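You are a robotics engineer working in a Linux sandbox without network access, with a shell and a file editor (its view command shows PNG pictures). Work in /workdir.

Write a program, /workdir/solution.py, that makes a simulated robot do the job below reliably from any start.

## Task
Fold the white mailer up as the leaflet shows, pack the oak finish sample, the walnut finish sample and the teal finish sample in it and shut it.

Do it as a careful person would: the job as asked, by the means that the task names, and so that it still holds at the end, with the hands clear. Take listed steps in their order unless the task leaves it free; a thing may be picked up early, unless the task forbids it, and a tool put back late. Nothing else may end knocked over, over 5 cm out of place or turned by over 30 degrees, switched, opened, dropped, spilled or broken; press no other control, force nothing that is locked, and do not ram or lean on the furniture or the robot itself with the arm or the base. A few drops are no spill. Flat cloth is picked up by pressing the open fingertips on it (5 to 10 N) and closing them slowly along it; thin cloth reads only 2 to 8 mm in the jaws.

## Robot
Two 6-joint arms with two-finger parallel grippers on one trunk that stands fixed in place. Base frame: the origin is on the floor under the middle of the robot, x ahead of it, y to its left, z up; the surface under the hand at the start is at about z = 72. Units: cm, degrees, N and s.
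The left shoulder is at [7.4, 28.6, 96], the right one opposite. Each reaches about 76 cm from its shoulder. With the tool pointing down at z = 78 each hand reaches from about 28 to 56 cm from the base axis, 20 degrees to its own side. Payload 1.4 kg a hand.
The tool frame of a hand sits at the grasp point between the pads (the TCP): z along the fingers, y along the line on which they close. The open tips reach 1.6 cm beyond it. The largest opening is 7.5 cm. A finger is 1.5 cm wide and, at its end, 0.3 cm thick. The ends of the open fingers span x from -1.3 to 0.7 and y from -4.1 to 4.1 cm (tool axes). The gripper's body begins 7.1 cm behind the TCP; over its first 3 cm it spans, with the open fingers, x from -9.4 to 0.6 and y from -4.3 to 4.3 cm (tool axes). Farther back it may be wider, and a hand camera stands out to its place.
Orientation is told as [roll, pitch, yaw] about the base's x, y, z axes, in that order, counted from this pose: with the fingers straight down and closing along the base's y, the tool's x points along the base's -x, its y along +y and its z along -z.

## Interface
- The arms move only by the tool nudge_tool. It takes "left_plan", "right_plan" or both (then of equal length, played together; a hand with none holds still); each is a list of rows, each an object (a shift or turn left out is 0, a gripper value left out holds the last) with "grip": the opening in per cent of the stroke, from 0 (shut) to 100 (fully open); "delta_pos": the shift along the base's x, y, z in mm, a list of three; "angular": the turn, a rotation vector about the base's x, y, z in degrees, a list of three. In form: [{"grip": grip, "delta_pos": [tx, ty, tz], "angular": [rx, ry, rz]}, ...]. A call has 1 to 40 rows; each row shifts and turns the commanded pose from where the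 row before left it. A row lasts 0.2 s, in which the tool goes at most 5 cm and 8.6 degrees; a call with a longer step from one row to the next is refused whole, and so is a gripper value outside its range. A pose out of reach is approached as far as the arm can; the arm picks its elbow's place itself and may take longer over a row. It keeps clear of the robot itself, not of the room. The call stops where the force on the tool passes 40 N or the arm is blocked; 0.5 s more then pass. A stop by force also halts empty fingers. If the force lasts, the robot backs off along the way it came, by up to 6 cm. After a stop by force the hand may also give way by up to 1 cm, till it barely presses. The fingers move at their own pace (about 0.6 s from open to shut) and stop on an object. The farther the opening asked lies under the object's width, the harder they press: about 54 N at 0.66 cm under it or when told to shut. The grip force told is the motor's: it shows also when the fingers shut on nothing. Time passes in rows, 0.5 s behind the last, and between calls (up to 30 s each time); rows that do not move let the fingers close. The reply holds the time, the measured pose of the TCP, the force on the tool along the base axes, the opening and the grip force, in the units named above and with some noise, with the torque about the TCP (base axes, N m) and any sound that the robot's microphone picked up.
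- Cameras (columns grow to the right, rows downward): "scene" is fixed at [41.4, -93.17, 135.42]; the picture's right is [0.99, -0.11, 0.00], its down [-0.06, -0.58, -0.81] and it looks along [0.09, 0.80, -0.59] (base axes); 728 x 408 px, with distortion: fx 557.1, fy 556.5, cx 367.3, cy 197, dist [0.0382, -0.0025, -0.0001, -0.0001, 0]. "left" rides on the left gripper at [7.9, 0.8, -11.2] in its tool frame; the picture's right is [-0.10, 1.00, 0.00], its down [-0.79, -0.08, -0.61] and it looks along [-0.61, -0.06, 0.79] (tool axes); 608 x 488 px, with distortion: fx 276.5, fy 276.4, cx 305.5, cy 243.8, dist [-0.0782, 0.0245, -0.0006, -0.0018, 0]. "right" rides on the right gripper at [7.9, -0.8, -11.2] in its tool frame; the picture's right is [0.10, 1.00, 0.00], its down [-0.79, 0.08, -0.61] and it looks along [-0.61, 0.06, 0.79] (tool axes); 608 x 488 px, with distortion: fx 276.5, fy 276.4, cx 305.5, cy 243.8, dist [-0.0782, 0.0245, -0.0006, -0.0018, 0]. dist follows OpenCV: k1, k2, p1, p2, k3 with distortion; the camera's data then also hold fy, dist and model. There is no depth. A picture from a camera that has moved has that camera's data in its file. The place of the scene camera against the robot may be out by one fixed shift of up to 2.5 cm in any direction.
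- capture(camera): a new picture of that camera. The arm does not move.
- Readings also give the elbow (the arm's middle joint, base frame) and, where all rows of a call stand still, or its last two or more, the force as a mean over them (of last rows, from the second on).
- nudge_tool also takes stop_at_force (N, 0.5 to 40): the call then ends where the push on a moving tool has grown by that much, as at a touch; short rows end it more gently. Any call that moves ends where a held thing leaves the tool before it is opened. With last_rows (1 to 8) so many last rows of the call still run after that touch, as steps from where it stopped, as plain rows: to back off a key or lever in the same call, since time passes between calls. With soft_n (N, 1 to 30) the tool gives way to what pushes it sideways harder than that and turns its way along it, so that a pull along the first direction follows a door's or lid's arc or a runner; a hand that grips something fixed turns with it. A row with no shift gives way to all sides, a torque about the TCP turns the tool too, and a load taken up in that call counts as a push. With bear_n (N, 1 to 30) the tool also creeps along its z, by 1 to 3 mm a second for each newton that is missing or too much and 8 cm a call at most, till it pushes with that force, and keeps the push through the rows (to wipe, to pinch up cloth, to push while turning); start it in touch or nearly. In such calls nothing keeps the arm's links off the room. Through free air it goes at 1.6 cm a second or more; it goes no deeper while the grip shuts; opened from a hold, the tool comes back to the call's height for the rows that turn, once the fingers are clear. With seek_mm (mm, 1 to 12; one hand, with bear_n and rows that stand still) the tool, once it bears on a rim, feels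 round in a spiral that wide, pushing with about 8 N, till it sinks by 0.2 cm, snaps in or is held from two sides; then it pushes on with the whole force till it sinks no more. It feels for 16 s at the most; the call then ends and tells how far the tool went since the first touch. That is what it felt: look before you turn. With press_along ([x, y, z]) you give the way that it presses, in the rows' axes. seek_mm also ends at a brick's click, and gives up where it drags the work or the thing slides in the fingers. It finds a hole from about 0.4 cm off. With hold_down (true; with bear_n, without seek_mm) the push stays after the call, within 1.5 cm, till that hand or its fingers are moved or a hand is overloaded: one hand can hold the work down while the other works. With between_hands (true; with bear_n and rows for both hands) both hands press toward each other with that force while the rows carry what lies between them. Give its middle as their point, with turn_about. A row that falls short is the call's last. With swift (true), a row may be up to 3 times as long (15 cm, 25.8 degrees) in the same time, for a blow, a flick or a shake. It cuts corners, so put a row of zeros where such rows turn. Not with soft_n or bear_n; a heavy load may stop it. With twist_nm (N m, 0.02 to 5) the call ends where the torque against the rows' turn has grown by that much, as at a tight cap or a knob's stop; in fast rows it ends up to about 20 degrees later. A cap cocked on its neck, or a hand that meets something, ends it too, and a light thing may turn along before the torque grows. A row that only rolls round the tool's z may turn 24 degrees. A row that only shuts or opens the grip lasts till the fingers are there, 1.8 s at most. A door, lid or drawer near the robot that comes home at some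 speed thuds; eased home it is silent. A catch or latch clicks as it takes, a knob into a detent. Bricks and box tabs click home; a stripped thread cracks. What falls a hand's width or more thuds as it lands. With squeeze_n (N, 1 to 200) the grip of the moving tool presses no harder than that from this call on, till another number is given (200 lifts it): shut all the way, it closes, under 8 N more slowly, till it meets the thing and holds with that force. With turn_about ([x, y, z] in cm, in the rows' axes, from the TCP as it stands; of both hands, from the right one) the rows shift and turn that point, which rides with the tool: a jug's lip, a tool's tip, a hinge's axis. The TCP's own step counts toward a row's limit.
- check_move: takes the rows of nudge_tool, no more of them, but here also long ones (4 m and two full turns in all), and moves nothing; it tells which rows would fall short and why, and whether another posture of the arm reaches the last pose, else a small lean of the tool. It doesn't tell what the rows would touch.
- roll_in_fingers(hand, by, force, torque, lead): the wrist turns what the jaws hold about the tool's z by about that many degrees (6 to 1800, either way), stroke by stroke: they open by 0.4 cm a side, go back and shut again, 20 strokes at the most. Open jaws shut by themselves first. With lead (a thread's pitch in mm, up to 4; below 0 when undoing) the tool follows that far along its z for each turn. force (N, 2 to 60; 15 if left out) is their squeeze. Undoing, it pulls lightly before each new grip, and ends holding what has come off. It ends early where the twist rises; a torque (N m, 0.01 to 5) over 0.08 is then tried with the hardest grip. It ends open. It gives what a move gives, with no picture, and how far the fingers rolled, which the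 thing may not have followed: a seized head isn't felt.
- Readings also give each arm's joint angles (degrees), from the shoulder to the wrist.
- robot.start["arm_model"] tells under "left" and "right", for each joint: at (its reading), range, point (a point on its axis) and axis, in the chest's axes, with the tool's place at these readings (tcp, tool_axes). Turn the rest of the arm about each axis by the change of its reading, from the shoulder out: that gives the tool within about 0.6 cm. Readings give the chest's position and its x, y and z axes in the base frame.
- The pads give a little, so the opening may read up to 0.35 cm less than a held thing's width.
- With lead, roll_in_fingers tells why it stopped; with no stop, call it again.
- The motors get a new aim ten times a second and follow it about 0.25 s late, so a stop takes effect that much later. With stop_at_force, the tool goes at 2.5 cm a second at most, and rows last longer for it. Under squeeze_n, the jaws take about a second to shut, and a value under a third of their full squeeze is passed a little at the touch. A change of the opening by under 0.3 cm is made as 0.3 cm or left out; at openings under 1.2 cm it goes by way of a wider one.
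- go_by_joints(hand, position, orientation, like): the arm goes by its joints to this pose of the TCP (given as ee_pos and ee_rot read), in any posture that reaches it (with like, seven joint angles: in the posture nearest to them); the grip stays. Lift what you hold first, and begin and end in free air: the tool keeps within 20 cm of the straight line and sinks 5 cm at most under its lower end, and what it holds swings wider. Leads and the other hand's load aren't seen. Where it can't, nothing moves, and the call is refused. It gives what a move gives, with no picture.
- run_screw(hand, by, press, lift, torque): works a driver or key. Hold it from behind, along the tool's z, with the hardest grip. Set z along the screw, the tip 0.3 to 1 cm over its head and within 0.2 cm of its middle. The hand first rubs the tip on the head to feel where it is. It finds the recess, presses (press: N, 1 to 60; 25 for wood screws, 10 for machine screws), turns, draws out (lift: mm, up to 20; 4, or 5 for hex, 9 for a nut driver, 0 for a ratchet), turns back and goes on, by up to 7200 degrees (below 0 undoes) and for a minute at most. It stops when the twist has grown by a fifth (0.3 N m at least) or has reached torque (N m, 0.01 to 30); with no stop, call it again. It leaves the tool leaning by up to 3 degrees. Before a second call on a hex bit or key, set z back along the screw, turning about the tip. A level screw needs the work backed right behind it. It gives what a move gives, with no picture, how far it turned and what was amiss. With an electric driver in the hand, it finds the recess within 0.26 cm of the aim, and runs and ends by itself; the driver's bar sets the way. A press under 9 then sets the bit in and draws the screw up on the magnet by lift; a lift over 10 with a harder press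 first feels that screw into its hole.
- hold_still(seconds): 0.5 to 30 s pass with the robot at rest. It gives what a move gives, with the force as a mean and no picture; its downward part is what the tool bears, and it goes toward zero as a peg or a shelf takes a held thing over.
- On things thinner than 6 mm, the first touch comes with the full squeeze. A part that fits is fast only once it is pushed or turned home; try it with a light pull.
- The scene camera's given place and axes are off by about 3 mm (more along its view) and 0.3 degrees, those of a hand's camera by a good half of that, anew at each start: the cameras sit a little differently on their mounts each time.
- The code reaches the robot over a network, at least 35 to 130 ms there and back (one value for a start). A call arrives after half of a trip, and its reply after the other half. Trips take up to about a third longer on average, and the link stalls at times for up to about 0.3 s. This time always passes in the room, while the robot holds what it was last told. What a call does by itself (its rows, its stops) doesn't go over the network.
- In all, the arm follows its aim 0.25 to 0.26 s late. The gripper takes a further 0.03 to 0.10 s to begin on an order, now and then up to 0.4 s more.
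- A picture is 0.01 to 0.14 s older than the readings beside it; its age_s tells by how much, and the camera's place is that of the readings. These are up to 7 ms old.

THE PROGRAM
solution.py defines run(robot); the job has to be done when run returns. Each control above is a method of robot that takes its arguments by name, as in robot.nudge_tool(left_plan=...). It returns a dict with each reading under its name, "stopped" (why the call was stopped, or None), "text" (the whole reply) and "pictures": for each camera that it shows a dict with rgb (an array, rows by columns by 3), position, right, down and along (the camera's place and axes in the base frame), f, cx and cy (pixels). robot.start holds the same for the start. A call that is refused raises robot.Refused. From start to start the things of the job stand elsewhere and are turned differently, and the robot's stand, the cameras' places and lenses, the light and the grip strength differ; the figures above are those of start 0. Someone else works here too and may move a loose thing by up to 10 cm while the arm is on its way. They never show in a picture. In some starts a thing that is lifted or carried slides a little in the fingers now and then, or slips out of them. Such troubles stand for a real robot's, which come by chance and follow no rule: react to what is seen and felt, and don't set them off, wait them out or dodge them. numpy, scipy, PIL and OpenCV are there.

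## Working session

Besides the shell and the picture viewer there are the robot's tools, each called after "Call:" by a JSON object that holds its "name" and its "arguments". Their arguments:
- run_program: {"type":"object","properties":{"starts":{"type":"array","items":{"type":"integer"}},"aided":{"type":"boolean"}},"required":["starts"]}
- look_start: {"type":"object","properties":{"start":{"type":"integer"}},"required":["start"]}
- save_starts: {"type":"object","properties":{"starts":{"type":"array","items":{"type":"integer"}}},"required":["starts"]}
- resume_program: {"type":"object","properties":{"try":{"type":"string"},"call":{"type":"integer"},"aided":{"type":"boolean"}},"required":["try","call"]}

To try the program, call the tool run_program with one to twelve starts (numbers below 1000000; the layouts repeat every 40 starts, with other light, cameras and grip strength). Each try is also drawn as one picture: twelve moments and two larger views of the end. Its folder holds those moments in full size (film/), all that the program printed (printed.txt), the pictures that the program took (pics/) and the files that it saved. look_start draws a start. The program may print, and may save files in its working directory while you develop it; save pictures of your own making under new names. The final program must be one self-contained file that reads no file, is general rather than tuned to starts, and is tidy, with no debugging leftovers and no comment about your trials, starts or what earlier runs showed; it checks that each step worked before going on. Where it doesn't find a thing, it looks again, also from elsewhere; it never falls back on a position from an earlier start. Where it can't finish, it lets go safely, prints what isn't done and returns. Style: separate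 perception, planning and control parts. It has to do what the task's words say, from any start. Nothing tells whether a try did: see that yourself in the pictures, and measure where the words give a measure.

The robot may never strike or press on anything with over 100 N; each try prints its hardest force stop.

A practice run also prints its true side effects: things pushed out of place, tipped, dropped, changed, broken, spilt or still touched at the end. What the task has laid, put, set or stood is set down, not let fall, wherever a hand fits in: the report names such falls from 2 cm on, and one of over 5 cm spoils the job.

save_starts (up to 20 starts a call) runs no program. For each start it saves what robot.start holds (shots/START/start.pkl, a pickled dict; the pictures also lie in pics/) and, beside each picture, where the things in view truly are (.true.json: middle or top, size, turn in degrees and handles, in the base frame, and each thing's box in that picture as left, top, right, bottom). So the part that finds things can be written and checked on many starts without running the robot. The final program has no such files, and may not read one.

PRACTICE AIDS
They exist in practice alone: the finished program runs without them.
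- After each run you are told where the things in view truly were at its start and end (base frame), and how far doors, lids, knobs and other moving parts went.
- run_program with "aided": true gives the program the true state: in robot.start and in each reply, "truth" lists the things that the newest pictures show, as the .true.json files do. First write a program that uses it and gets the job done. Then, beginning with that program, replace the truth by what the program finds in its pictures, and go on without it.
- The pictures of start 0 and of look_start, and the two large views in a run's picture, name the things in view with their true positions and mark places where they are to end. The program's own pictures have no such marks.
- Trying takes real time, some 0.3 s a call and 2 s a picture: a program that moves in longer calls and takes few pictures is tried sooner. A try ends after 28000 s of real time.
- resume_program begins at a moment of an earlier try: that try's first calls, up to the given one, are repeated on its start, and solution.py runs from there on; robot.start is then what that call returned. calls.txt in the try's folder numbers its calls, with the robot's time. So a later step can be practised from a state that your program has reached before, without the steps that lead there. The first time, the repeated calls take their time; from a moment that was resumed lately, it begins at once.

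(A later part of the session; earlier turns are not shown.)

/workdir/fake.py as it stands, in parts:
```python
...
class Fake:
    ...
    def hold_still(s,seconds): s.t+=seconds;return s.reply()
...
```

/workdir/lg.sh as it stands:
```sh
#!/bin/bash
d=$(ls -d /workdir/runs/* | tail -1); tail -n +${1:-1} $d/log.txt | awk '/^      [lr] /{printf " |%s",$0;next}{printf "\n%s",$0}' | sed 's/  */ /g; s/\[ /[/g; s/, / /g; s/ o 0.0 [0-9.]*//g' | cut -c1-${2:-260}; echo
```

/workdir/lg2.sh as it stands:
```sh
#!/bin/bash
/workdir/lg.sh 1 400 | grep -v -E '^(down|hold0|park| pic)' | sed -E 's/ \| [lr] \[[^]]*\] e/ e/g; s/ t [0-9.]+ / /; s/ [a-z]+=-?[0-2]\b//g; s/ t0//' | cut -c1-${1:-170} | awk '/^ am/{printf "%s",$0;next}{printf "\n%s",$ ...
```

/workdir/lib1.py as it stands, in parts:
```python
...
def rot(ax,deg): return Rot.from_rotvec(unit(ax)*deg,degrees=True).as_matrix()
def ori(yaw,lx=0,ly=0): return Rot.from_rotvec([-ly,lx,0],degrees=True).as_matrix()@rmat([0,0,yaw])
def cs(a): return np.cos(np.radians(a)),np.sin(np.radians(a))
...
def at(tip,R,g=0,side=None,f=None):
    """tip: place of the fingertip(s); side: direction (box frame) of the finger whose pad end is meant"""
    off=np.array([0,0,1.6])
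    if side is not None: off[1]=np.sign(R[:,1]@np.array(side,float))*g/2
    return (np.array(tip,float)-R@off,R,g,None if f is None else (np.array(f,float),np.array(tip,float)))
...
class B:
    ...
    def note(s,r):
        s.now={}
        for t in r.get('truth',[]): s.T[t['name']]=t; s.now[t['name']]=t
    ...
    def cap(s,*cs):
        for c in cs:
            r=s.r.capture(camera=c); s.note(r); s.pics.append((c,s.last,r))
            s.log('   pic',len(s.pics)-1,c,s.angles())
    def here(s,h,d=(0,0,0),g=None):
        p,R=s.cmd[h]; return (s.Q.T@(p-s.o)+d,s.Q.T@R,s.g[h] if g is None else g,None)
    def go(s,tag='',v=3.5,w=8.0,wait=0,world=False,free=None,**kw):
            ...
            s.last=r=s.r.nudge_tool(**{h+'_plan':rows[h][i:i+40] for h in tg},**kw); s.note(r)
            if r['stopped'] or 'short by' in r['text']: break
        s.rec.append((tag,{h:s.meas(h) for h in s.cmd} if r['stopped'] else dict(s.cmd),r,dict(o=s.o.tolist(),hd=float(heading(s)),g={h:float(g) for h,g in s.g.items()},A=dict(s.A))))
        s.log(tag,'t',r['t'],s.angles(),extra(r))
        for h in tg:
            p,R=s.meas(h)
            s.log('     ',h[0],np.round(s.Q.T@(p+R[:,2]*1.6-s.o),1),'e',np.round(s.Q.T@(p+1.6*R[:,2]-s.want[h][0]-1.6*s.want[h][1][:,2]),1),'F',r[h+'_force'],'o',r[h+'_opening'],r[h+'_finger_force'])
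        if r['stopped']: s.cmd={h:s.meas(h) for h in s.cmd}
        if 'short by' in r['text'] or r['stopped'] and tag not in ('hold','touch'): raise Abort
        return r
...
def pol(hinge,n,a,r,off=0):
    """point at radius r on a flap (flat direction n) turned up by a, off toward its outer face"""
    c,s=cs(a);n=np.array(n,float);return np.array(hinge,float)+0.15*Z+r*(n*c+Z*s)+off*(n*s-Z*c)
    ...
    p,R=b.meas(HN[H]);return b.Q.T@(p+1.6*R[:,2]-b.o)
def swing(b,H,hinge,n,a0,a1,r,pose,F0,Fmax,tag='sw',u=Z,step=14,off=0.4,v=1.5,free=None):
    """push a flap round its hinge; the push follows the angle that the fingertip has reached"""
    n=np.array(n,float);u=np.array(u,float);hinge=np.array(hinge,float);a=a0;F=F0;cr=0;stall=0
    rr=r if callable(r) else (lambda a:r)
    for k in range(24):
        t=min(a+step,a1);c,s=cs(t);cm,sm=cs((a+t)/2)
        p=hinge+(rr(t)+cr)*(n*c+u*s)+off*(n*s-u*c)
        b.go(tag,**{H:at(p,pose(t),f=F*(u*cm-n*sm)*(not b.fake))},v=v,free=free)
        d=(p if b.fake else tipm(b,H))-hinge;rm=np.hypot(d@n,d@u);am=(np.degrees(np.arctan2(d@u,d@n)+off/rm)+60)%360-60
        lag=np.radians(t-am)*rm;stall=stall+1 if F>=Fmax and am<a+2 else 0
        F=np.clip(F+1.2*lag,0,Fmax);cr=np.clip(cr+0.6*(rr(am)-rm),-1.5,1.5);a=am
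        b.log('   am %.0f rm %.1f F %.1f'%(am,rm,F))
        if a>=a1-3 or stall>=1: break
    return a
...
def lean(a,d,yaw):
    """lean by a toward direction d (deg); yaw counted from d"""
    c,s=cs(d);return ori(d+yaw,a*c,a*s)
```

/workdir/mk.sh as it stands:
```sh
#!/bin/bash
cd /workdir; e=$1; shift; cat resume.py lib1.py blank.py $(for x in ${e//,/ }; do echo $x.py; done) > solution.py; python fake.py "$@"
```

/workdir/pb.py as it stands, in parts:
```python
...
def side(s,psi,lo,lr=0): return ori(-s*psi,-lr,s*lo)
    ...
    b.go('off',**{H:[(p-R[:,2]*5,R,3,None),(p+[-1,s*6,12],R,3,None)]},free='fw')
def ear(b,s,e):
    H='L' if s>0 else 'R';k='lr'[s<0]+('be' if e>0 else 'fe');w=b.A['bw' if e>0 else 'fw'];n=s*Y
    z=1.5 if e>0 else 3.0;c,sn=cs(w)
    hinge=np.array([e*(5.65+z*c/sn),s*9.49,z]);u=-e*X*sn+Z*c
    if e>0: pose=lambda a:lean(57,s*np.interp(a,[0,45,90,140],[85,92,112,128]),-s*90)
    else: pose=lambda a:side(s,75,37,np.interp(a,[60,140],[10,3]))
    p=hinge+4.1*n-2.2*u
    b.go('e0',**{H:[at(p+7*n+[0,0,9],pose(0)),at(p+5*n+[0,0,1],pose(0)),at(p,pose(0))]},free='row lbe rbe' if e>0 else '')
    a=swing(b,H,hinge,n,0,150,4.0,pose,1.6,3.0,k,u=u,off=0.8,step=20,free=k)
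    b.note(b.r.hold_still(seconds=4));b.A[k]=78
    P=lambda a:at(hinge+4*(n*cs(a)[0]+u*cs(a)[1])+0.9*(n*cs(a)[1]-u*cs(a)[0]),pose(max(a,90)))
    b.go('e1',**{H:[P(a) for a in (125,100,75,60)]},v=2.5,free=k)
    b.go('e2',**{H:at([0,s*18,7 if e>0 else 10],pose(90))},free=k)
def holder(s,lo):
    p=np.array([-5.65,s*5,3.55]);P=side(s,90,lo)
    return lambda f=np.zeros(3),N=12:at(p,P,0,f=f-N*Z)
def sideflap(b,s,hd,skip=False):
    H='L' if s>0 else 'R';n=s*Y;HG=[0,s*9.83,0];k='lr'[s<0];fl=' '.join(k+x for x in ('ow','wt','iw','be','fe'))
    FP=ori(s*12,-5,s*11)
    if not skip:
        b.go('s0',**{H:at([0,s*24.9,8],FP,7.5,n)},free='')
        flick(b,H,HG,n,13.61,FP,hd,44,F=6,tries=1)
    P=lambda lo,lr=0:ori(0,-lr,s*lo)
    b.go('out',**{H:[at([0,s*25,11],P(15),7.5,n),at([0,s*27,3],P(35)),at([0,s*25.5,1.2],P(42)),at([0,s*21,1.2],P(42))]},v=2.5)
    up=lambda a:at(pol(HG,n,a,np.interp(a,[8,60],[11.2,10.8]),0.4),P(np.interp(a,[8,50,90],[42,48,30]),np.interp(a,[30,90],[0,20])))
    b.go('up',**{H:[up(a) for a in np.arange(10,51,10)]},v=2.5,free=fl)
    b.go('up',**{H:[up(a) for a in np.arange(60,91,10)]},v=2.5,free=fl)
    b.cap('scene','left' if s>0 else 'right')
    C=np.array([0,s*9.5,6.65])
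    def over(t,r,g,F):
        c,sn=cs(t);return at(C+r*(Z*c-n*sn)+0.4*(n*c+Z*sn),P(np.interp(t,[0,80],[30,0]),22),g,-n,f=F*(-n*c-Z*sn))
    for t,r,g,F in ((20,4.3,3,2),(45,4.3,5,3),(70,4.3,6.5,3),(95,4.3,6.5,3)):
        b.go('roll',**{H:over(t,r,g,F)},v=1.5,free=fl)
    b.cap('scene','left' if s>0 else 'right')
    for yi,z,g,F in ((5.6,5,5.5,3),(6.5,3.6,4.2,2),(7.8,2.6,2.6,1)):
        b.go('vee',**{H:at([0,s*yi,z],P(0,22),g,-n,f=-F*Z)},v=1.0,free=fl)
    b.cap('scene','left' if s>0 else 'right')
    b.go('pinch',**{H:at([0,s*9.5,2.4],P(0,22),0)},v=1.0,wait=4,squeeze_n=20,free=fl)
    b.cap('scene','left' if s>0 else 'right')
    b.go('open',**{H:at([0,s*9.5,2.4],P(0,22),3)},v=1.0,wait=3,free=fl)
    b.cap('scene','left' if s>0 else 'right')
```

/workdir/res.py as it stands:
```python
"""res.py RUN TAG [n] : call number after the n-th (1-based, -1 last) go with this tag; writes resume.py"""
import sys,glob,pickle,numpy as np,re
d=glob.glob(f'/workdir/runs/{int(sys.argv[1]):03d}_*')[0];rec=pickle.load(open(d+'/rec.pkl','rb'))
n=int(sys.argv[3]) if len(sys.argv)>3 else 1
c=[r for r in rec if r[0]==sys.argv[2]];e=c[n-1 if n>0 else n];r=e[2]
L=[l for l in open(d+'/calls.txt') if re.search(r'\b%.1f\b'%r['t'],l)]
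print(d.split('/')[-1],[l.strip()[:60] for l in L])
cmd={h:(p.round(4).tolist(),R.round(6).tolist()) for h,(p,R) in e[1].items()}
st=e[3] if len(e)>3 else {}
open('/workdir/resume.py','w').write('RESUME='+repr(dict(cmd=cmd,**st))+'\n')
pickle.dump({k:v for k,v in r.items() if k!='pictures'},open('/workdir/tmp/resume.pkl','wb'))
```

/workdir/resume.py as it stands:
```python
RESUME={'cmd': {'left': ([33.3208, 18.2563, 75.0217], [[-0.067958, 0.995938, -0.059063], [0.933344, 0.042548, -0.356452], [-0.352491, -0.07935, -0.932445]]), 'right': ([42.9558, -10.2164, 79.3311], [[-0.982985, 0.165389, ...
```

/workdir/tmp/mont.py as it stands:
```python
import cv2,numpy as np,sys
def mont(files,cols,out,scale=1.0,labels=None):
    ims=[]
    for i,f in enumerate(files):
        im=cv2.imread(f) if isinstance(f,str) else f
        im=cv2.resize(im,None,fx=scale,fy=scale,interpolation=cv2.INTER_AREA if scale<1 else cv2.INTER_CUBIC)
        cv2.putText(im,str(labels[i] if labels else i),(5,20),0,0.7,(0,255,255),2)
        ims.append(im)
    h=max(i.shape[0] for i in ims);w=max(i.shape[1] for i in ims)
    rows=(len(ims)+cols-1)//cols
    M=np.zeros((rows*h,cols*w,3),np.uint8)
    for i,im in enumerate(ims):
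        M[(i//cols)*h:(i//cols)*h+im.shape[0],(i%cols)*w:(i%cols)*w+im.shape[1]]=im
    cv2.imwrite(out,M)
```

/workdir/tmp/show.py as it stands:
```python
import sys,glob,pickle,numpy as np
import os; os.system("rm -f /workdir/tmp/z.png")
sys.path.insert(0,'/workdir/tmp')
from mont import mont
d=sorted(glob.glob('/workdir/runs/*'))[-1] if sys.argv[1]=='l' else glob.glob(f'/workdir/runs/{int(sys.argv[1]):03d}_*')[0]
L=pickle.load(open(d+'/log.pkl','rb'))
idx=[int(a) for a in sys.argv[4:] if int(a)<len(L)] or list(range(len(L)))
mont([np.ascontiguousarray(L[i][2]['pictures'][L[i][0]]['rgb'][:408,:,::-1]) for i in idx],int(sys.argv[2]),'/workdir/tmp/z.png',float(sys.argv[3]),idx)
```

View /workdir/tmp/z.png

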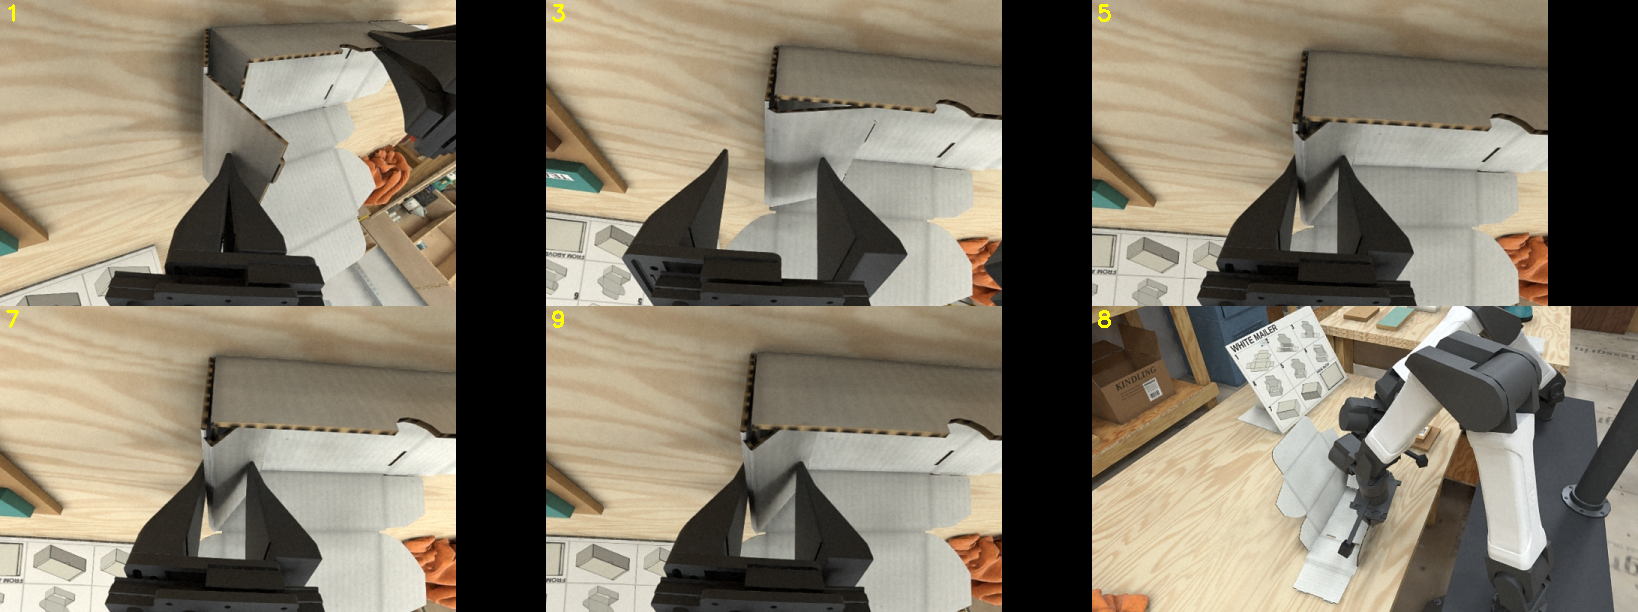

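```bash
cd /workdir
python res.py 39 hold 1 && python - <<'E'
s=open('lib1.py').read()
s=s.replace("v=1.5,free=None):","v=1.5,free=None,ax=lambda a:0):").replace("p=hinge+(rr(t)+cr)*(n*c+u*s)+off*(n*s-u*c)","p=hinge+(rr(t)+cr)*(n*c+u*s)+off*(n*s-u*c)+ax(t)")
open('lib1.py','w').write(s)
s=open('pb.py').read()
i=s.index('def ear(');j=s.index('def holder(')
s=s[:i]+'''def ear(b,s,e):
    H='L' if s>0 else 'R';k='lr'[s<0]+('be' if e>0 else 'fe');n=s*Y;u=-e*X
    hinge=np.array([e*(6.1 if e>0 else 5.65),s*9.49,0])
    ax=lambda a:Z*(np.interp(a,[30,100],[1.8,3.8]) if e>0 else 3)
    if e>0: pose=lambda a:lean(57,s*np.interp(a,[0,45,90,140],[85,92,112,128]),-s*90)
    else: pose=lambda a:side(s,75,37,np.interp(a,[60,140],[10,3]))
    p=hinge+4.1*n-2.2*u+ax(0)
    b.go('e0',**{H:[at(p+7*n+[0,0,9],pose(0)),at(p+5*n+[0,0,1],pose(0)),at(p,pose(0))]},free='row lbe rbe' if e>0 else '')
    a=swing(b,H,hinge,n,0,150,4.0,pose,1.2,3.0,k,u=u,off=0.8,step=25,free=k,ax=ax)
    b.note(b.r.hold_still(seconds=4));b.A[k]=78
    P=lambda a:at(hinge+4*(n*cs(a)[0]+u*cs(a)[1])+0.9*(n*cs(a)[1]-u*cs(a)[0])+ax(max(a,100)),pose(max(a,90)))
    b.go('e1',**{H:[P(a) for a in (125,100,75,60)]},v=2.5,free=k)
    b.go('e2',**{H:at([0,s*18,7 if e>0 else 10],pose(90))},free=k)
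def right_back(b,s):
    H='L' if s>0 else 'R';P=lean(50,s*85,-s*90);k='lr'[s<0]
    W=lambda a,y=12.2:at(pol([5.65,s*y,0],X,a,13,0.8),P)
    b.go('rb0',**{H:[at([3,s*19,13],P),W(45,19),W(45)]},free='' if not b.fake else k+'lw lid')
    b.go('rb1',**{H:[W(a) for a in (60,72,84,96)]},v=2,wait=2,free=k+'lw')
    b.go('rb2',**{H:[W(76),W(76,18)]},v=2.5,free=k+'lw')
'''+s[j:]
open('pb.py','w').write(s)
E
cat > e9.py <<'E'
def main(b):
    b.A=dict(fw=90,bw=85)
    ear(b,-1,1);b.cap('right');ear(b,-1,-1);right_back(b,-1);b.cap('scene','right')
    sideflap(b,-1,holder(1,25))
E
./mk.sh pb,e9 21
```

```text
039_start21 ['88 179.2 s nudge_tool']
!! rb0 ik4.5 arms 17.3 root root plat 19.8 cam low 10.7 rail card 5.8 r.f1 bw r[16 92  2 73 41 15] lim0
!! rb1 ik3.5 arms 13.0 root f1 plat 22.9 fore low 11.9 rail card 3.3 r.f1 lid r[19 56 64 47 41 18] lim0
time 66
```

```bash
cd /workdir && python - <<'E'
s=open('pb.py').read()
s=s.replace("P=lean(50,s*85,-s*90);k='lr'[s<0]","P=lean(48,s*103,-s*90);k='lr'[s<0]").replace("pol([5.65,s*y,0],X,a,13,0.8)","pol([5.65,s*y,0],X,a,11,1.1)").replace("at([3,s*19,13],P),W(45,19),W(45)]","at([3,s*18,11],P),W(52,18),W(52)]").replace("y=12.2","y=11.8").replace("(60,72,84,96)","(64,75,86,98)")
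open('pb.py','w').write(s)
E
./mk.sh pb,e9 21 -v | grep rb[012]
```

```text
   rb0 ik0.0 arms 17.2 root root plat 17.4 cam low 10.8 rail card 6.8 r.f1 bw r[17 66 57 30 49 39] lim44
   rb1 ik0.0 arms 12.9 root f1 plat 19.9 cam low 11.5 rail card 2.9 r.f1 lid r[20 44 91 15 50 42] lim47
   rb2 ik0.0 arms 13.8 root f1 plat 21.9 cam low 13.2 rail card 2.8 r.f1 lid r[11 51 78 28 47 31] lim45
```

Call:
{"name": "resume_program", "arguments": {"try": "039_start21", "call": 88, "aided": true}}

```text
start 21: the program ran to its end; ended at 252 s after 55 calls; force stops 0; side effects: sample mailer front is still touched; picture: runs/043_start21/film.png
truly, at the start (base frame, cm): white mailer middle [40.7, 5.3, 72.1], turned -67.0 degrees; oak finish sample middle [36.9, -24.5, 74.2], turned -94.0 degrees; white mailer inside top [41.0, 5.5, 72.3], turned -67.0 degrees; walnut finish sample middle [45.8, -25.0, 74.2], turned -94.0 degrees; teal finish sample middle [54.8, -25.6, 74.2], turned -94.0 degrees; white mailer front wall middle [32.5, 1.8, 72.1], turned to 0.0 degrees (shut 90.0, open 0.0); white mailer left front ear middle [27.9, 12.9, 72.1], turned to -0.0 degrees (shut 90.0, open 0.0); sample board middle [45.8, -25.0, 72.7], turned -94.0 degrees; white mailer right front ear middle [37.3, -9.2, 72.1], turned to -0.0 degrees (shut 90.0, open 0.0); white mailer left outer wall middle [35.5, 17.3, 72.1], turned to -0.0 degrees (shut 90.0, open 0.0); white mailer right inner wall middle [48.6, -13.3, 72.1], turned to 0.0 degrees (shut 90.0, open 0.0); white mailer left wall top middle [34.1, 20.6, 72.1], turned to 0.0 degrees (shut 90.0, open 0.0); white mailer right wall top middle [47.2, -10.0, 72.1], turned to 0.0 degrees (shut 90.0, open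 0.0); white mailer right outer wall middle [45.8, -6.7, 72.1], turned to -0.0 degrees (shut 90.0, open 0.0); white mailer left inner wall middle [32.7, 23.9, 72.1], turned to 0.0 degrees (shut 90.0, open 0.0); white mailer back wall middle [48.9, 8.8, 72.1], turned to -0.0 degrees (shut 90.0, open 0.0)
truly, at the end (base frame, cm): white mailer middle [42.2, 11.2, 72.2], turned -85.0 degrees; oak finish sample middle [36.9, -24.5, 74.2], turned -94.0 degrees; white mailer inside top [42.6, 11.2, 72.3], turned -85.0 degrees; walnut finish sample middle [45.8, -25.0, 74.2], turned -94.0 degrees; teal finish sample middle [54.8, -25.6, 74.2], turned -94.0 degrees; white mailer right front ear middle [39.6, 0.9, 75.4], turned to 77.4 degrees (shut 90.0, open 0.0); white mailer right outer wall middle [43.3, -1.9, 72.2], turned to 0.1 degrees (shut 90.0, open 0.0); white mailer right back ear middle [47.0, 1.5, 75.7], turned to 77.7 degrees (shut 90.0, open 0.0); white mailer front wall middle [36.4, 10.7, 75.4], turned to 86.3 degrees (shut 90.0, open 0.0); white mailer left front ear middle [35.3, 22.6, 75.3], turned to -1.0 degrees (shut 90.0, open 0.0); white mailer right wall top middle [43.6, -5.5, 72.2], turned to 1.7 degrees (shut 90.0, open 0.0); white mailer left outer wall middle [41.1, 24.2, 72.2], turned to 0.4 degrees (shut 90.0, open 0.0); white mailer right inner wall middle [43.9, -9.0, 72.2], turned to -1.6 degrees (shut 90.0, open 0.0); white mailer back wall middle [48.5, 11.7, 75.3], turned to 77.2 degrees (shut 90.0, open 0.0); white mailer left wall top middle [40.8, 27.8, 72.2], turned to -0.0 degrees (shut 90.0, open 0.0); white mailer right lid wing middle [51.3, 0.8, 83.9], turned to 0.9 degrees (shut 90.0, open 0.0)
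truly, parts that move: white mailer front wall turns from 90 (shut) to 0 (open) degrees: 0 at the start, 0 to 90.7 on the way, 86.3 at the end; white mailer left front ear turns from 90 (shut) to 0 (open) degrees: -0 at the start, -1 to -0 on the way, -1 at the end; white mailer right front ear turns from 90 (shut) to 0 (open) degrees: -0 at the start, -1 to 134.7 on the way, 77.4 at the end; white mailer left outer wall turns from 90 (shut) to 0 (open) degrees: -0 at the start, -0 to 1 on the way, 0.4 at the end; white mailer right inner wall turns from 90 (shut) to 0 (open) degrees: 0 at the start, -1.6 to 0 on the way, -1.6 at the end; white mailer left wall top turns from 90 (shut) to 0 (open) degrees: 0 at the start, 0 to 0 on the way, -0 at the end; white mailer right wall top turns from 90 (shut) to 0 (open) degrees: 0 at the start, 0 to 1.7 on the way, 1.7 at the end; white mailer right outer wall turns from 90 (shut) to 0 (open) degrees: -0 at the start, -0 to 0.7 on the way, 0.1 at the end
```

```bash
cd /workdir && ./lg2.sh 220; python tmp/show.py l 3 0.75 0 2 6 8 10 12
```

```text
e0 M[0. 0. 0.2] -88 bw=75 fw=87 e [0.3 0. 0.3] F [1.5 0.7 -0.5]
rbe M[0. 0. 0.2] -88 bw=75 fw=87 rbe=19 e [-0.2 0. -0.3] F [0.2 -0.2 -1.1] am 28 rm 4.1 F 1.0
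rbe M[0. 0. 0.2] -88 bw=75 fw=87 rbe=40 e [-0.1 -0.2 -0.5] F [2.6 0.3 -1.9] am 51 rm 4.2 F 1.1
rbe M[0. 0. 0.2] -88 bw=75 fw=87 rbe=64 e [-0.2 -0.1 -0.5] F [1.5 -0.8 -2.2] am 76 rm 4.1 F 1.1
rbe M[0. 0. 0.2] -88 bw=75 fw=87 rbe=86 e [-0.1 -0.1 -0.5] F [0.5 -1.8 -0.2] am 99 rm 4.0 F 1.3
rbe M[0. 0. 0.2] -88 bw=75 fw=87 rbe=109 e [-0.2 0. -0.4] F [-0.6 -1.1 -0.3] am 123 rm 4.0 F 1.4
rbe M[0. 0. 0.1] -88 bw=70 fw=87 rbe=131 e [-0.1 -0. 0.1] F [-0.9 -1.5 -0.6] am 147 rm 3.8 F 1.5
rbe M[0. 0. 0.1] -88 bw=66 fw=87 rbe=135 e [0.2 -0.1 0.2] F [-0.7 -2.2 1.4] am 152 rm 3.7 F 1.3
e1 M[0. 0. 0.2] -88 bw=66 fw=87 rbe=78 e [-0.2 0.2 0.1] F [-1.2 0.2 0.1]
e2 M[0. 0. 0.2] -88 bw=66 fw=87 rbe=78 e [-0.3 0. -0.3] F [0.1 0.7 -0.2]
e0 M[0. 0. 0.2] -88 bw=66 fw=87 rbe=78 e [-0.4 0.1 -0.3] F [-1.4 -1.6 0.1]
rfe M[0. 0. 0.2] -88 bw=66 fw=87 rbe=78 rfe=24 e [-0.2 0.4 0.1] F [-1.2 0.1 -0.8] am 24 rm 3.7 F 1.3
rfe M[0.1 -0. 0.2] -87 bw=66 fw=87 rbe=78 rfe=46 e [-0.4 0.5 0.1] F [-1.2 -0.4 0.6] am 51 rm 3.6 F 1.1
rfe M[0.1 -0. 0.2] -87 bw=66 fw=87 rbe=78 rfe=67 e [-0.4 0.2 0.1] F [-1.8 -1.2 0.9] am 77 rm 4.1 F 1.1
rfe M[0.1 -0. 0.2] -87 bw=66 fw=87 rbe=78 rfe=90 e [-0.5 0.1 0.1] F [-2.2 -2.2 1.2] am 104 rm 4.0 F 0.9
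rfe M[0.1 -0. 0.2] -87 bw=66 fw=87 rbe=78 rfe=114 e [-0.4 -0.2 0. ] F [-0.7 -2.1 1.1] am 130 rm 4.1 F 0.8
rfe M[0.1 -0. 0.2] -87 bw=66 fw=87 rbe=78 rfe=134 e [-0.1 -0.1 -0. ] F [-0.5 -1.6 1.3] am 151 rm 4.2 F 0.7
e1 M[0.1 -0. 0.2] -87 bw=66 fw=87 rbe=78 rfe=77 e [-0.4 0. -0.5] F [-0.1 0.4 -0.6]
e2 M[0.1 -0. 0.2] -87 bw=66 fw=87 rbe=78 rfe=77 e [-0.8 -0.2 -0.7] F [-0.5 0.8 -0.2]
rb0 M[0.1 -0. 0.2] -87 bw=66 fw=87 rbe=78 e [-0.2 -0.3 0.3] F [-2.1 -1.0 1.2]
rb1 M[0.1 -0. 0.3] -87 t2 bw=92 fw=89 rbe=78 rfe=77 rlw=6 e [0.1 -0.2 -0.3] F [1.1 -1.3 -0.7]
rb2 M[0.1 -0. 0.2] -87 bw=82 fw=87 rbe=78 e [-0.6 0.1 -0.3] F [0.9 0.9 -1.5]
s0 M[0.1 -0. 0.2] -87 bw=82 fw=87 rbe=78 e [-0.4 -0.2 -0.3] F [1.1 1.0 0.6] o 7.49 0.0
over M[0.1 -0. 0.2] -87 bw=82 fw=87 rbe=78 e [-0.1 0. 0.2] F [-0.2 0.2 0.5] o 7.49 0.1
push M[0.1 -0. 0.2] -87 bw=82 fw=87 rbe=78 e [-0.4 0.5 -0. ] F [-1.7 2.9 14.1] o 0.27 24.1 e [-0.1 0.9 0.3] F [-1.4 -4.6 4.1] o 7.51 0.1
rise M[0.6 0.4 0.6] -84 t5 bw=81 fw=91 rbe=78 rlw=5 e [-0.7 0.8 -0.8] F [-2.9 -5.2 -0.4] o 7.45 0.1
RES 0 -1.14
ease M[0.6 0.3 0.2] -84 bw=78 fw=86 rbe=78 e [-0.2 0.6 -0.1] F [-1.9 1.0 13.5] o 0.27 24.7 e [-0.3 -0.6 0.1] F [0.3 0.2 -1.1] o 7.49 0.1
out M[0.6 0.3 0.2] -84 bw=78 fw=86 rbe=78 e [-0.2 0.2 0. ] F [0.5 -0.6 0.1]
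up M[0.6 0.3 0.2] -84 bw=78 fw=86 rbe=78 e [-0.3 -0.1 -0.2] F [1.3 0.1 -1.3]
up M[0.6 0.3 0.2] -84 bw=78 fw=86 rbe=78 e [-0.6 -0.1 -0.4] F [1.1 -0.6 -0.3]
roll M[0.6 0.3 0.2] -84 bw=78 fw=86 rbe=78 rfe=77 e [-0.6 0.9 0.4] F [-0.7 -0.5 -0.5] o 3.01 0.0
roll M[0.6 0.3 0.2] -84 bw=78 fw=86 rbe=78 rfe=77 e [-0.9 0.5 -0.4] F [-1.9 -1.3 0.9] o 5.02 0.2
roll M[0.6 0.3 0.2] -84 bw=78 fw=86 rbe=78 rfe=77 e [-1.1 -0.1 -0.9] F [-1.5 -0.8 0.0] o 6.52 0.0
roll M[0.6 0.3 0.2] -84 bw=78 fw=86 rbe=78 rfe=77 e [-1.2 -1. -1.3] F [0.4 -1.4 -0.2] o 6.52 0.0
vee M[0.6 0.3 0.2] -84 bw=78 fw=86 rbe=78 rfe=77 e [-1.1 -0.8 -1.2] F [0.1 0.3 -0.1] o 5.53 0.1
vee M[0.6 0.3 0.2] -84 bw=78 fw=86 rbe=78 rfe=77 e [-0.9 -0.3 -0.7] F [0.7 1.2 0.5] o 4.23 0.1
vee M[0.6 0.3 0.2] -84 bw=78 fw=86 rbe=78 rfe=77 e [-0.7 -0.1 -0.3] F [1.1 2.2 0.1] o 2.63 0.1
pinch M[0.6 -0. 0.2] -85 bw=77 fw=86 rbe=78 rfe=86 e [-0.3 0.5 -0.2] F [-1.1 -0.8 0.6] o 0.25 25.7
open M[0.6 -0. 0.2] -85 bw=77 fw=86 rbe=78 rfe=77 e [-0.3 0.3 -0.3] F [0.5 0.5 0.2] o 3.04 0.2
```

View /workdir/tmp/z.png

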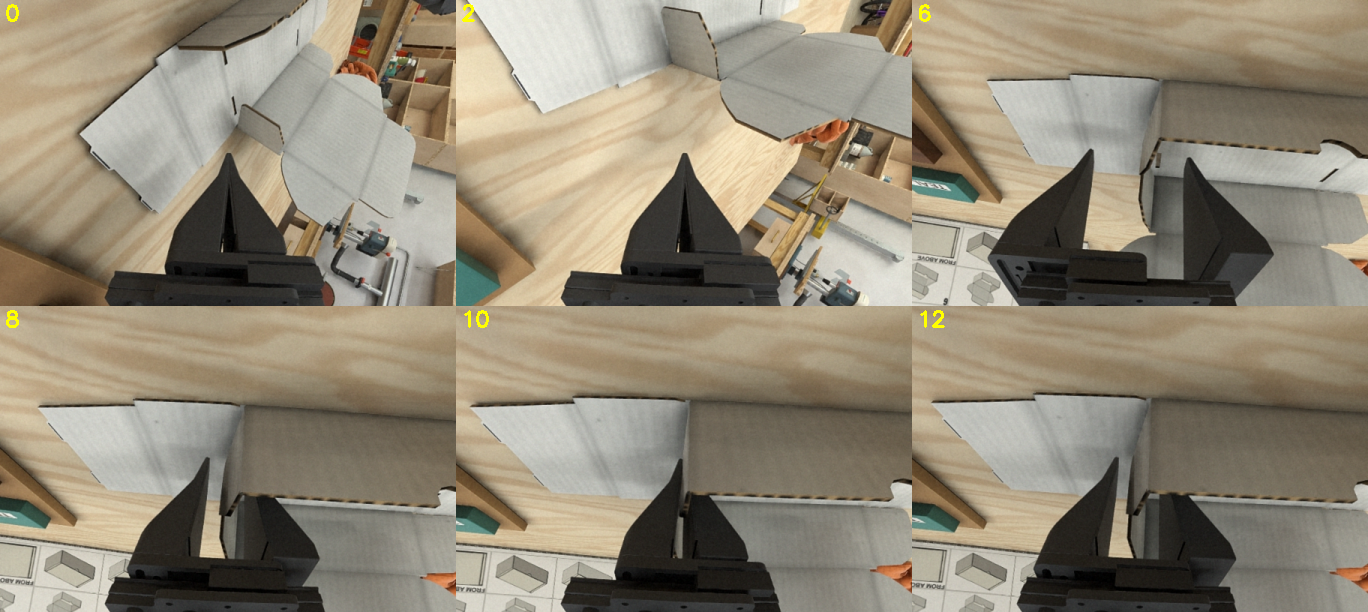

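```bash
cd /workdir
python res.py 43 rb2 1 && python - <<'E'
s=open('pb.py').read()
i=s.index('def holder(');j=s.index("    up=lambda a:at(pol(HG")
s=s[:i]+'''def holder(s,lo):
    p=np.array([-5.65,s*5,3.55]);P=side(s,90,lo);c=np.array([0,s*9.83,0])
    def hd(N=12,roll=0):
        Q=rot(X,-s*roll);return at(c+Q@(p-c),Q@P,0,f=-N*Z)
    return hd
def sideflap(b,s,hd):
    H,O=('L','R')[::s];n=s*Y;HG=[0,s*9.83,0];k='lr'[s<0];fl=' '.join(k+x for x in ('ow','wt','iw','be','fe'))
    P=lambda lo,lr=0:ori(0,-lr,s*lo)
    b.go('s0',**{H:[at([0,s*27,9],P(38)),at([0,s*26,3],P(42))]},free='')
    b.go('tilt',**{O:[hd(0),hd(0,10)],H:at([0,s*26,1.2],P(42))},v=1.5,w=3,wait=1)
    b.cap('left' if s>0 else 'right')
    b.go('under',**{H:at([0,s*21,1.2],P(42))},v=2)
    b.go('hold',**{O:[hd(0),hd()]},v=1.2,w=3)
'''+s[j:]
open('pb.py','w').write(s)
E
cat > e9.py <<'E'
def main(b):
    b.A=dict(fw=90,bw=85,rbe=80,rfe=80)
    sideflap(b,-1,holder(1,25))
E
./mk.sh pb,e9 21
```

```text
043_start21 ['113 223.8 s nudge_tool']
time 20
```

Call:
{"name": "resume_program", "arguments": {"try": "043_start21", "call": 113, "aided": true}}

```text
start 21: the program ran to its end; ended at 244 s after 21 calls; force stops 0; side effects: sample mailer front is still touched; sample mailer right side is still touched; sample mailer right inner is still touched; picture: runs/044_start21/film.png
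truly, at the start (base frame, cm): white mailer middle [40.7, 5.3, 72.1], turned -67.0 degrees; oak finish sample middle [36.9, -24.5, 74.2], turned -94.0 degrees; white mailer inside top [41.0, 5.5, 72.3], turned -67.0 degrees; walnut finish sample middle [45.8, -25.0, 74.2], turned -94.0 degrees; teal finish sample middle [54.8, -25.6, 74.2], turned -94.0 degrees; white mailer front wall middle [32.5, 1.8, 72.1], turned to 0.0 degrees (shut 90.0, open 0.0); white mailer left front ear middle [27.9, 12.9, 72.1], turned to -0.0 degrees (shut 90.0, open 0.0); sample board middle [45.8, -25.0, 72.7], turned -94.0 degrees; white mailer right front ear middle [37.3, -9.2, 72.1], turned to -0.0 degrees (shut 90.0, open 0.0); white mailer left outer wall middle [35.5, 17.3, 72.1], turned to -0.0 degrees (shut 90.0, open 0.0); white mailer right inner wall middle [48.6, -13.3, 72.1], turned to 0.0 degrees (shut 90.0, open 0.0); white mailer left wall top middle [34.1, 20.6, 72.1], turned to 0.0 degrees (shut 90.0, open 0.0); white mailer right wall top middle [47.2, -10.0, 72.1], turned to 0.0 degrees (shut 90.0, open 0.0); white mailer right outer wall middle [45.8, -6.7, 72.1], turned to -0.0 degrees (shut 90.0, open 0.0); white mailer left inner wall middle [32.7, 23.9, 72.1], turned to 0.0 degrees (shut 90.0, open 0.0); white mailer back wall middle [48.9, 8.8, 72.1], turned to -0.0 degrees (shut 90.0, open 0.0)
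truly, at the end (base frame, cm): white mailer middle [41.9, 11.6, 72.2], turned -87.0 degrees; oak finish sample middle [36.9, -24.5, 74.2], turned -94.0 degrees; white mailer inside top [42.3, 11.6, 72.3], turned -87.0 degrees; teal finish sample middle [54.8, -25.6, 74.2], turned -94.0 degrees; white mailer right inner wall middle [42.4, 3.5, 76.1], turned to 103.5 degrees (shut 90.0, open 0.0); white mailer right outer wall middle [42.5, 1.7, 75.4], turned to 89.1 degrees (shut 90.0, open 0.0); white mailer right wall top middle [42.5, 2.0, 78.9], turned to 53.9 degrees (shut 90.0, open 0.0); white mailer right front ear middle [39.2, 1.9, 75.5], turned to 89.4 degrees (shut 90.0, open 0.0); white mailer right back ear middle [46.3, 2.3, 75.7], turned to 89.3 degrees (shut 90.0, open 0.0); white mailer front wall middle [36.1, 11.2, 75.4], turned to 86.2 degrees (shut 90.0, open 0.0); white mailer left front ear middle [35.4, 23.2, 75.3], turned to -1.0 degrees (shut 90.0, open 0.0); white mailer left outer wall middle [41.2, 24.7, 72.2], turned to 0.7 degrees (shut 90.0, open 0.0); white mailer back wall middle [48.3, 11.9, 75.4], turned to 78.2 degrees (shut 90.0, open 0.0); white mailer right lid wing middle [50.6, 1.0, 84.0], turned to 1.5 degrees (shut 90.0, open 0.0); white mailer left wall top middle [41.0, 28.2, 72.2], turned to 1.2 degrees (shut 90.0, open 0.0); white mailer left back ear middle [47.6, 23.9, 75.2], turned to -0.7 degrees (shut 90.0, open 0.0)
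truly, parts that move: white mailer front wall turns from 90 (shut) to 0 (open) degrees: 0 at the start, 0 to 137.3 on the way, 86.2 at the end; white mailer left front ear turns from 90 (shut) to 0 (open) degrees: -0 at the start, -5 to -0 on the way, -1 at the end; white mailer right front ear turns from 90 (shut) to 0 (open) degrees: -0 at the start, -5 to 134.7 on the way, 89.4 at the end; white mailer left outer wall turns from 90 (shut) to 0 (open) degrees: -0 at the start, -0.3 to 2.4 on the way, 0.7 at the end; white mailer right inner wall turns from 90 (shut) to 0 (open) degrees: 0 at the start, 0 to 103.5 on the way, 103.5 at the end; white mailer left wall top turns from 90 (shut) to 0 (open) degrees: 0 at the start, 0 to 2.4 on the way, 1.2 at the end; white mailer right wall top turns from 90 (shut) to 0 (open) degrees: 0 at the start, 0 to 65.4 on the way, 53.9 at the end; white mailer right outer wall turns from 90 (shut) to 0 (open) degrees: -0 at the start, -0.3 to 90.4 on the way, 89.1 at the end
```

```bash
cd /workdir && ./lg2.sh 220; python tmp/show.py l 3 0.75 0 2 4 6 8 10
```

```text
s0 M[0.1 -0. 0.2] -87 bw=82 fw=87 e [-0.2 -0.1 -0. ] F [0.2 0.7 0.3]
tilt M[0.4 0.2 1.4] -88 t5 bw=82 fw=86 e [0.1 0.2 -0.1] F [-0.2 -1.6 2.5] o 0.27 23.5 e [-0.3 -0.1 -0. ] F [-0.2 0.5 0.3]
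under M[0.4 0.4 1.3] -87 t5 bw=82 fw=86 rfe=77 e [-0.3 -0.3 -0.3] F [0.3 -1.9 -0.1]
hold M[0.3 0.3 0.2] -87 bw=81 fw=86 rfe=77 riw=4 row=8 rwt=5 e [-0.3 0.8 -0.1] F [-0.8 3.1 16.0] o 0.27 23.9
up M[0.3 0.3 0.2] -87 bw=81 fw=86 rbe=78 rfe=78 riw=11 row=32 rwt=12 e [-0.2 -0.7 -0.5] F [0.7 -1.9 -1.3]
up M[0.3 0.3 0.2] -87 bw=77 fw=86 rbe=86 rfe=88 riw=4 row=76 rwt=5 e [-0.5 -0.6 -0.8] F [0.2 -1.0 0.5]
roll M[0.3 0.3 0.2] -87 bw=77 fw=86 rbe=90 rfe=90 riw=7 row=90 rwt=9 e [-0.7 0.3 -0.1] F [0.6 -0.9 0.2] o 2.99 0.0
roll M[0.3 0.3 0.1] -87 bw=77 fw=86 rbe=91 rfe=90 riw=13 row=90 rwt=28 e [-0.6 -0.1 -0. ] F [-1.8 -3.6 3.0] o 4.99 0.1
roll M[0.3 0.3 0.1] -87 bw=78 fw=86 rbe=95 rfe=90 riw=14 row=90 rwt=61 e [-0.6 0. 0. ] F [0.0 -2.2 3.4] o 6.52 0.1
roll M[0.3 0.3 0.1] -87 bw=78 fw=86 rbe=96 rfe=90 riw=50 row=90 rwt=65 e [-0.6 -0.3 0. ] F [-2.3 -1.1 3.4] o 6.52 0.0
vee M[0.3 0.3 0.1] -87 bw=78 fw=86 rbe=90 rfe=89 riw=73 row=88 rwt=62 e [-0.4 0.3 0.2] F [-0.7 0.2 1.9] o 5.53 0.2
vee M[0.3 0.3 0.1] -87 bw=78 fw=86 rbe=89 rfe=89 riw=86 row=88 rwt=59 e [-0. 1. 0.5] F [-0.3 2.2 2.9] o 4.21 0.4
vee M[0.3 0.4 0.2] -87 bw=78 fw=86 rbe=89 rfe=89 riw=103 row=89 rwt=54 stopped in row 1 (right hand): the held thing left the tool; the commanded pose is now the measured one e [0.1 1.6 1.4] F [0.7 0.0 -0.4] o 2.47 4.2
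```

View /workdir/tmp/z.png

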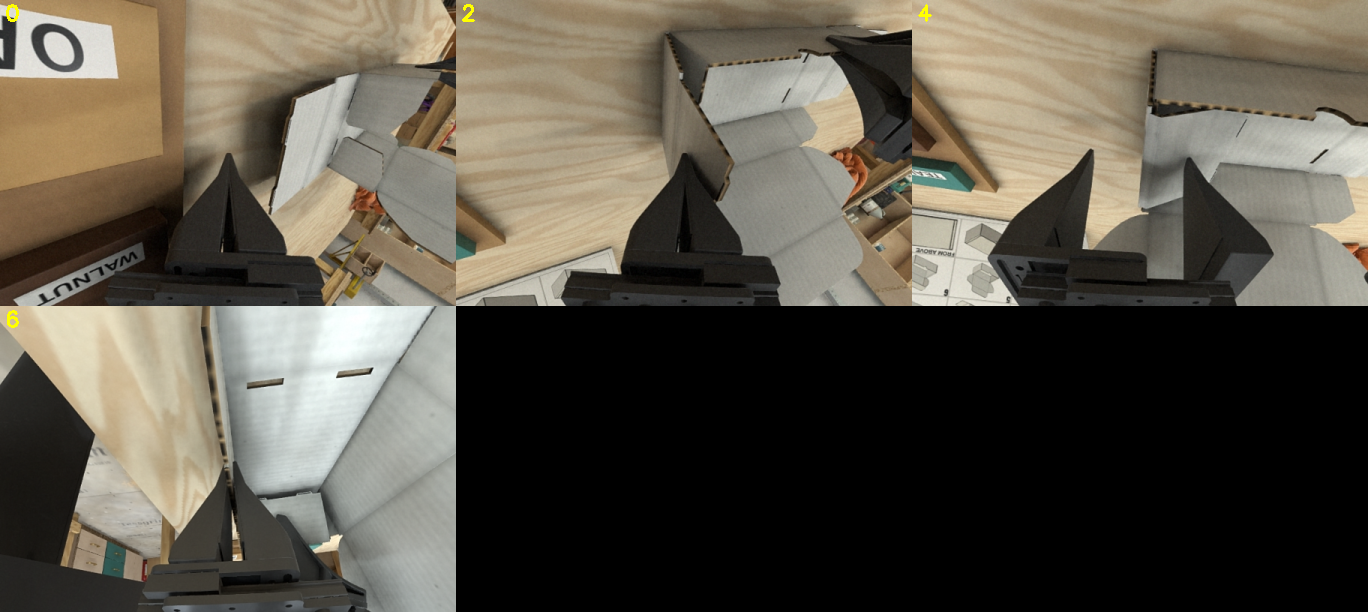

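```bash
cd /workdir
python res.py 44 vee 3 && sed -i "s/if 'short by' in r\['text'\] or r\['stopped'\] and tag not in ('hold','touch'): raise Abort/if 'short by' in r['text'] or r['stopped'] and tag not in ('hold','touch') and 'left the tool' not in r['text']: raise Abort/" lib1.py && cat > e9.py <<'E'
def main(b):
    P=lambda lo,lr=0:ori(0,-lr,-lo)
    b.go('pinch',R=b.here('right',g=0),wait=6,squeeze_n=20)
    b.cap('right')
    b.go('pinch',R=b.here('right',g=0),wait=6,squeeze_n=200)
    b.cap('right')
    b.go('push',R=at([0.3,-9.3,2.4],P(0,22),0,f=-10*Z),v=0.7,wait=3)
    b.cap('right')
    b.go('open',R=[at([0.3,-9.3,3.4],P(0,22),0),at([0.3,-9.3,3.4],P(0,22),4)],v=1,wait=3)
    b.cap('right','left')
E
./mk.sh pb,e9 21
```

```text
044_start21 ['131 243.1 s nudge_tool']
time 10
```

Call:
{"name": "resume_program", "arguments": {"try": "044_start21", "call": 131, "aided": true}}

```text
start 21: the program ran to its end; ended at 254 s after 9 calls; force stops 0; side effects: sample mailer front is still touched; sample mailer right inner is still touched; picture: runs/045_start21/film.png
truly, at the start (base frame, cm): white mailer middle [40.7, 5.3, 72.1], turned -67.0 degrees; oak finish sample middle [36.9, -24.5, 74.2], turned -94.0 degrees; white mailer inside top [41.0, 5.5, 72.3], turned -67.0 degrees; walnut finish sample middle [45.8, -25.0, 74.2], turned -94.0 degrees; teal finish sample middle [54.8, -25.6, 74.2], turned -94.0 degrees; white mailer front wall middle [32.5, 1.8, 72.1], turned to 0.0 degrees (shut 90.0, open 0.0); white mailer left front ear middle [27.9, 12.9, 72.1], turned to -0.0 degrees (shut 90.0, open 0.0); sample board middle [45.8, -25.0, 72.7], turned -94.0 degrees; white mailer right front ear middle [37.3, -9.2,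 72.1], turned to -0.0 degrees (shut 90.0, open 0.0); white mailer left outer wall middle [35.5, 17.3, 72.1], turned to -0.0 degrees (shut 90.0, open 0.0); white mailer right inner wall middle [48.6, -13.3, 72.1], turned to 0.0 degrees (shut 90.0, open 0.0); white mailer left wall top middle [34.1, 20.6, 72.1], turned to 0.0 degrees (shut 90.0, open 0.0); white mailer right wall top middle [47.2, -10.0, 72.1], turned to 0.0 degrees (shut 90.0, open 0.0); white mailer right outer wall middle [45.8, -6.7, 72.1], turned to -0.0 degrees (shut 90.0, open 0.0); white mailer left inner wall middle [32.7, 23.9, 72.1], turned to 0.0 degrees (shut 90.0, open 0.0); white mailer back wall middle [48.9, 8.8, 72.1], turned to -0.0 degrees (shut 90.0, open 0.0)
truly, at the end (base frame, cm): white mailer middle [42.0, 11.5, 72.2], turned -87.0 degrees; oak finish sample middle [36.9, -24.5, 74.2], turned -94.0 degrees; white mailer inside top [42.4, 11.6, 72.3], turned -87.0 degrees; teal finish sample middle [54.8, -25.6, 74.2], turned -94.0 degrees; white mailer right outer wall middle [42.6, 1.7, 75.5], turned to 89.3 degrees (shut 90.0, open 0.0); white mailer right inner wall middle [42.5, 3.3, 76.2], turned to 110.1 degrees (shut 90.0, open 0.0); white mailer right wall top middle [42.6, 1.9, 78.9], turned to 49.3 degrees (shut 90.0, open 0.0); white mailer right front ear middle [39.2, 1.9, 75.5], turned to 89.4 degrees (shut 90.0, open 0.0); white mailer right back ear middle [46.2, 2.2, 75.7], turned to 89.3 degrees (shut 90.0, open 0.0); white mailer front wall middle [36.2, 11.2, 75.4], turned to 85.9 degrees (shut 90.0, open 0.0); white mailer left front ear middle [35.5, 23.2, 75.3], turned to -1.0 degrees (shut 90.0, open 0.0); white mailer left outer wall middle [41.3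, 24.6, 72.2], turned to 0.7 degrees (shut 90.0, open 0.0); white mailer right lid wing middle [50.1, 0.9, 84.1], turned to 1.4 degrees (shut 90.0, open 0.0); white mailer back wall middle [48.2, 11.9, 75.4], turned to 80.7 degrees (shut 90.0, open 0.0); white mailer left wall top middle [41.1, 28.2, 72.2], turned to 1.2 degrees (shut 90.0, open 0.0); white mailer left back ear middle [47.6, 23.9, 75.2], turned to -0.7 degrees (shut 90.0, open 0.0)
truly, parts that move: white mailer front wall turns from 90 (shut) to 0 (open) degrees: 0 at the start, 0 to 87 on the way, 85.9 at the end; white mailer left front ear turns from 90 (shut) to 0 (open) degrees: -0 at the start, -1 to -0 on the way, -1 at the end; white mailer right front ear turns from 90 (shut) to 0 (open) degrees: -0 at the start, -0 to 90.1 on the way, 89.4 at the end; white mailer left outer wall turns from 90 (shut) to 0 (open) degrees: -0 at the start, -0 to 2.4 on the way, 0.7 at the end; white mailer right inner wall turns from 90 (shut) to 0 (open) degrees: 0 at the start, 0 to 123.1 on the way, 110.1 at the end; white mailer left wall top turns from 90 (shut) to 0 (open) degrees: 0 at the start, 0 to 2.4 on the way, 1.2 at the end; white mailer right wall top turns from 90 (shut) to 0 (open) degrees: 0 at the start, 0 to 65.4 on the way, 49.3 at the end; white mailer right outer wall turns from 90 (shut) to 0 (open) degrees: -0 at the start, -0 to 90.4 on the way, 89.3 at the end
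```

```bash
cd /workdir && ./lg2.sh 220; python tmp/show.py l 3 0.75
```

```text
pinch M[0.3 0.5 0.2] -87 bw=79 fw=86 rbe=89 rfe=90 riw=114 row=90 rwt=52 e [-0. -0.2 -0.1] F [-1.0 -2.6 1.9] o 1.67 16.1
pinch M[0.4 0.4 0.2] -87 bw=80 fw=86 rbe=90 rfe=90 riw=123 row=90 rwt=56 e [-0.1 -0.6 -0.1] F [0.6 -1.4 0.3] o 0.83 48.3
push M[0.4 0.4 0.2] -87 bw=80 fw=86 rbe=90 rfe=90 riw=122 row=90 rwt=57 e [-0.4 1. 1.1] F [-3.3 0.2 14.6] o 0.81 48.4
open M[0.4 0.3 0.2] -87 bw=81 fw=86 rbe=89 rfe=89 riw=110 row=89 rwt=49 e [0. 0.7 0.5] F [-1.3 1.0 1.5] o 4.01 0.3
```

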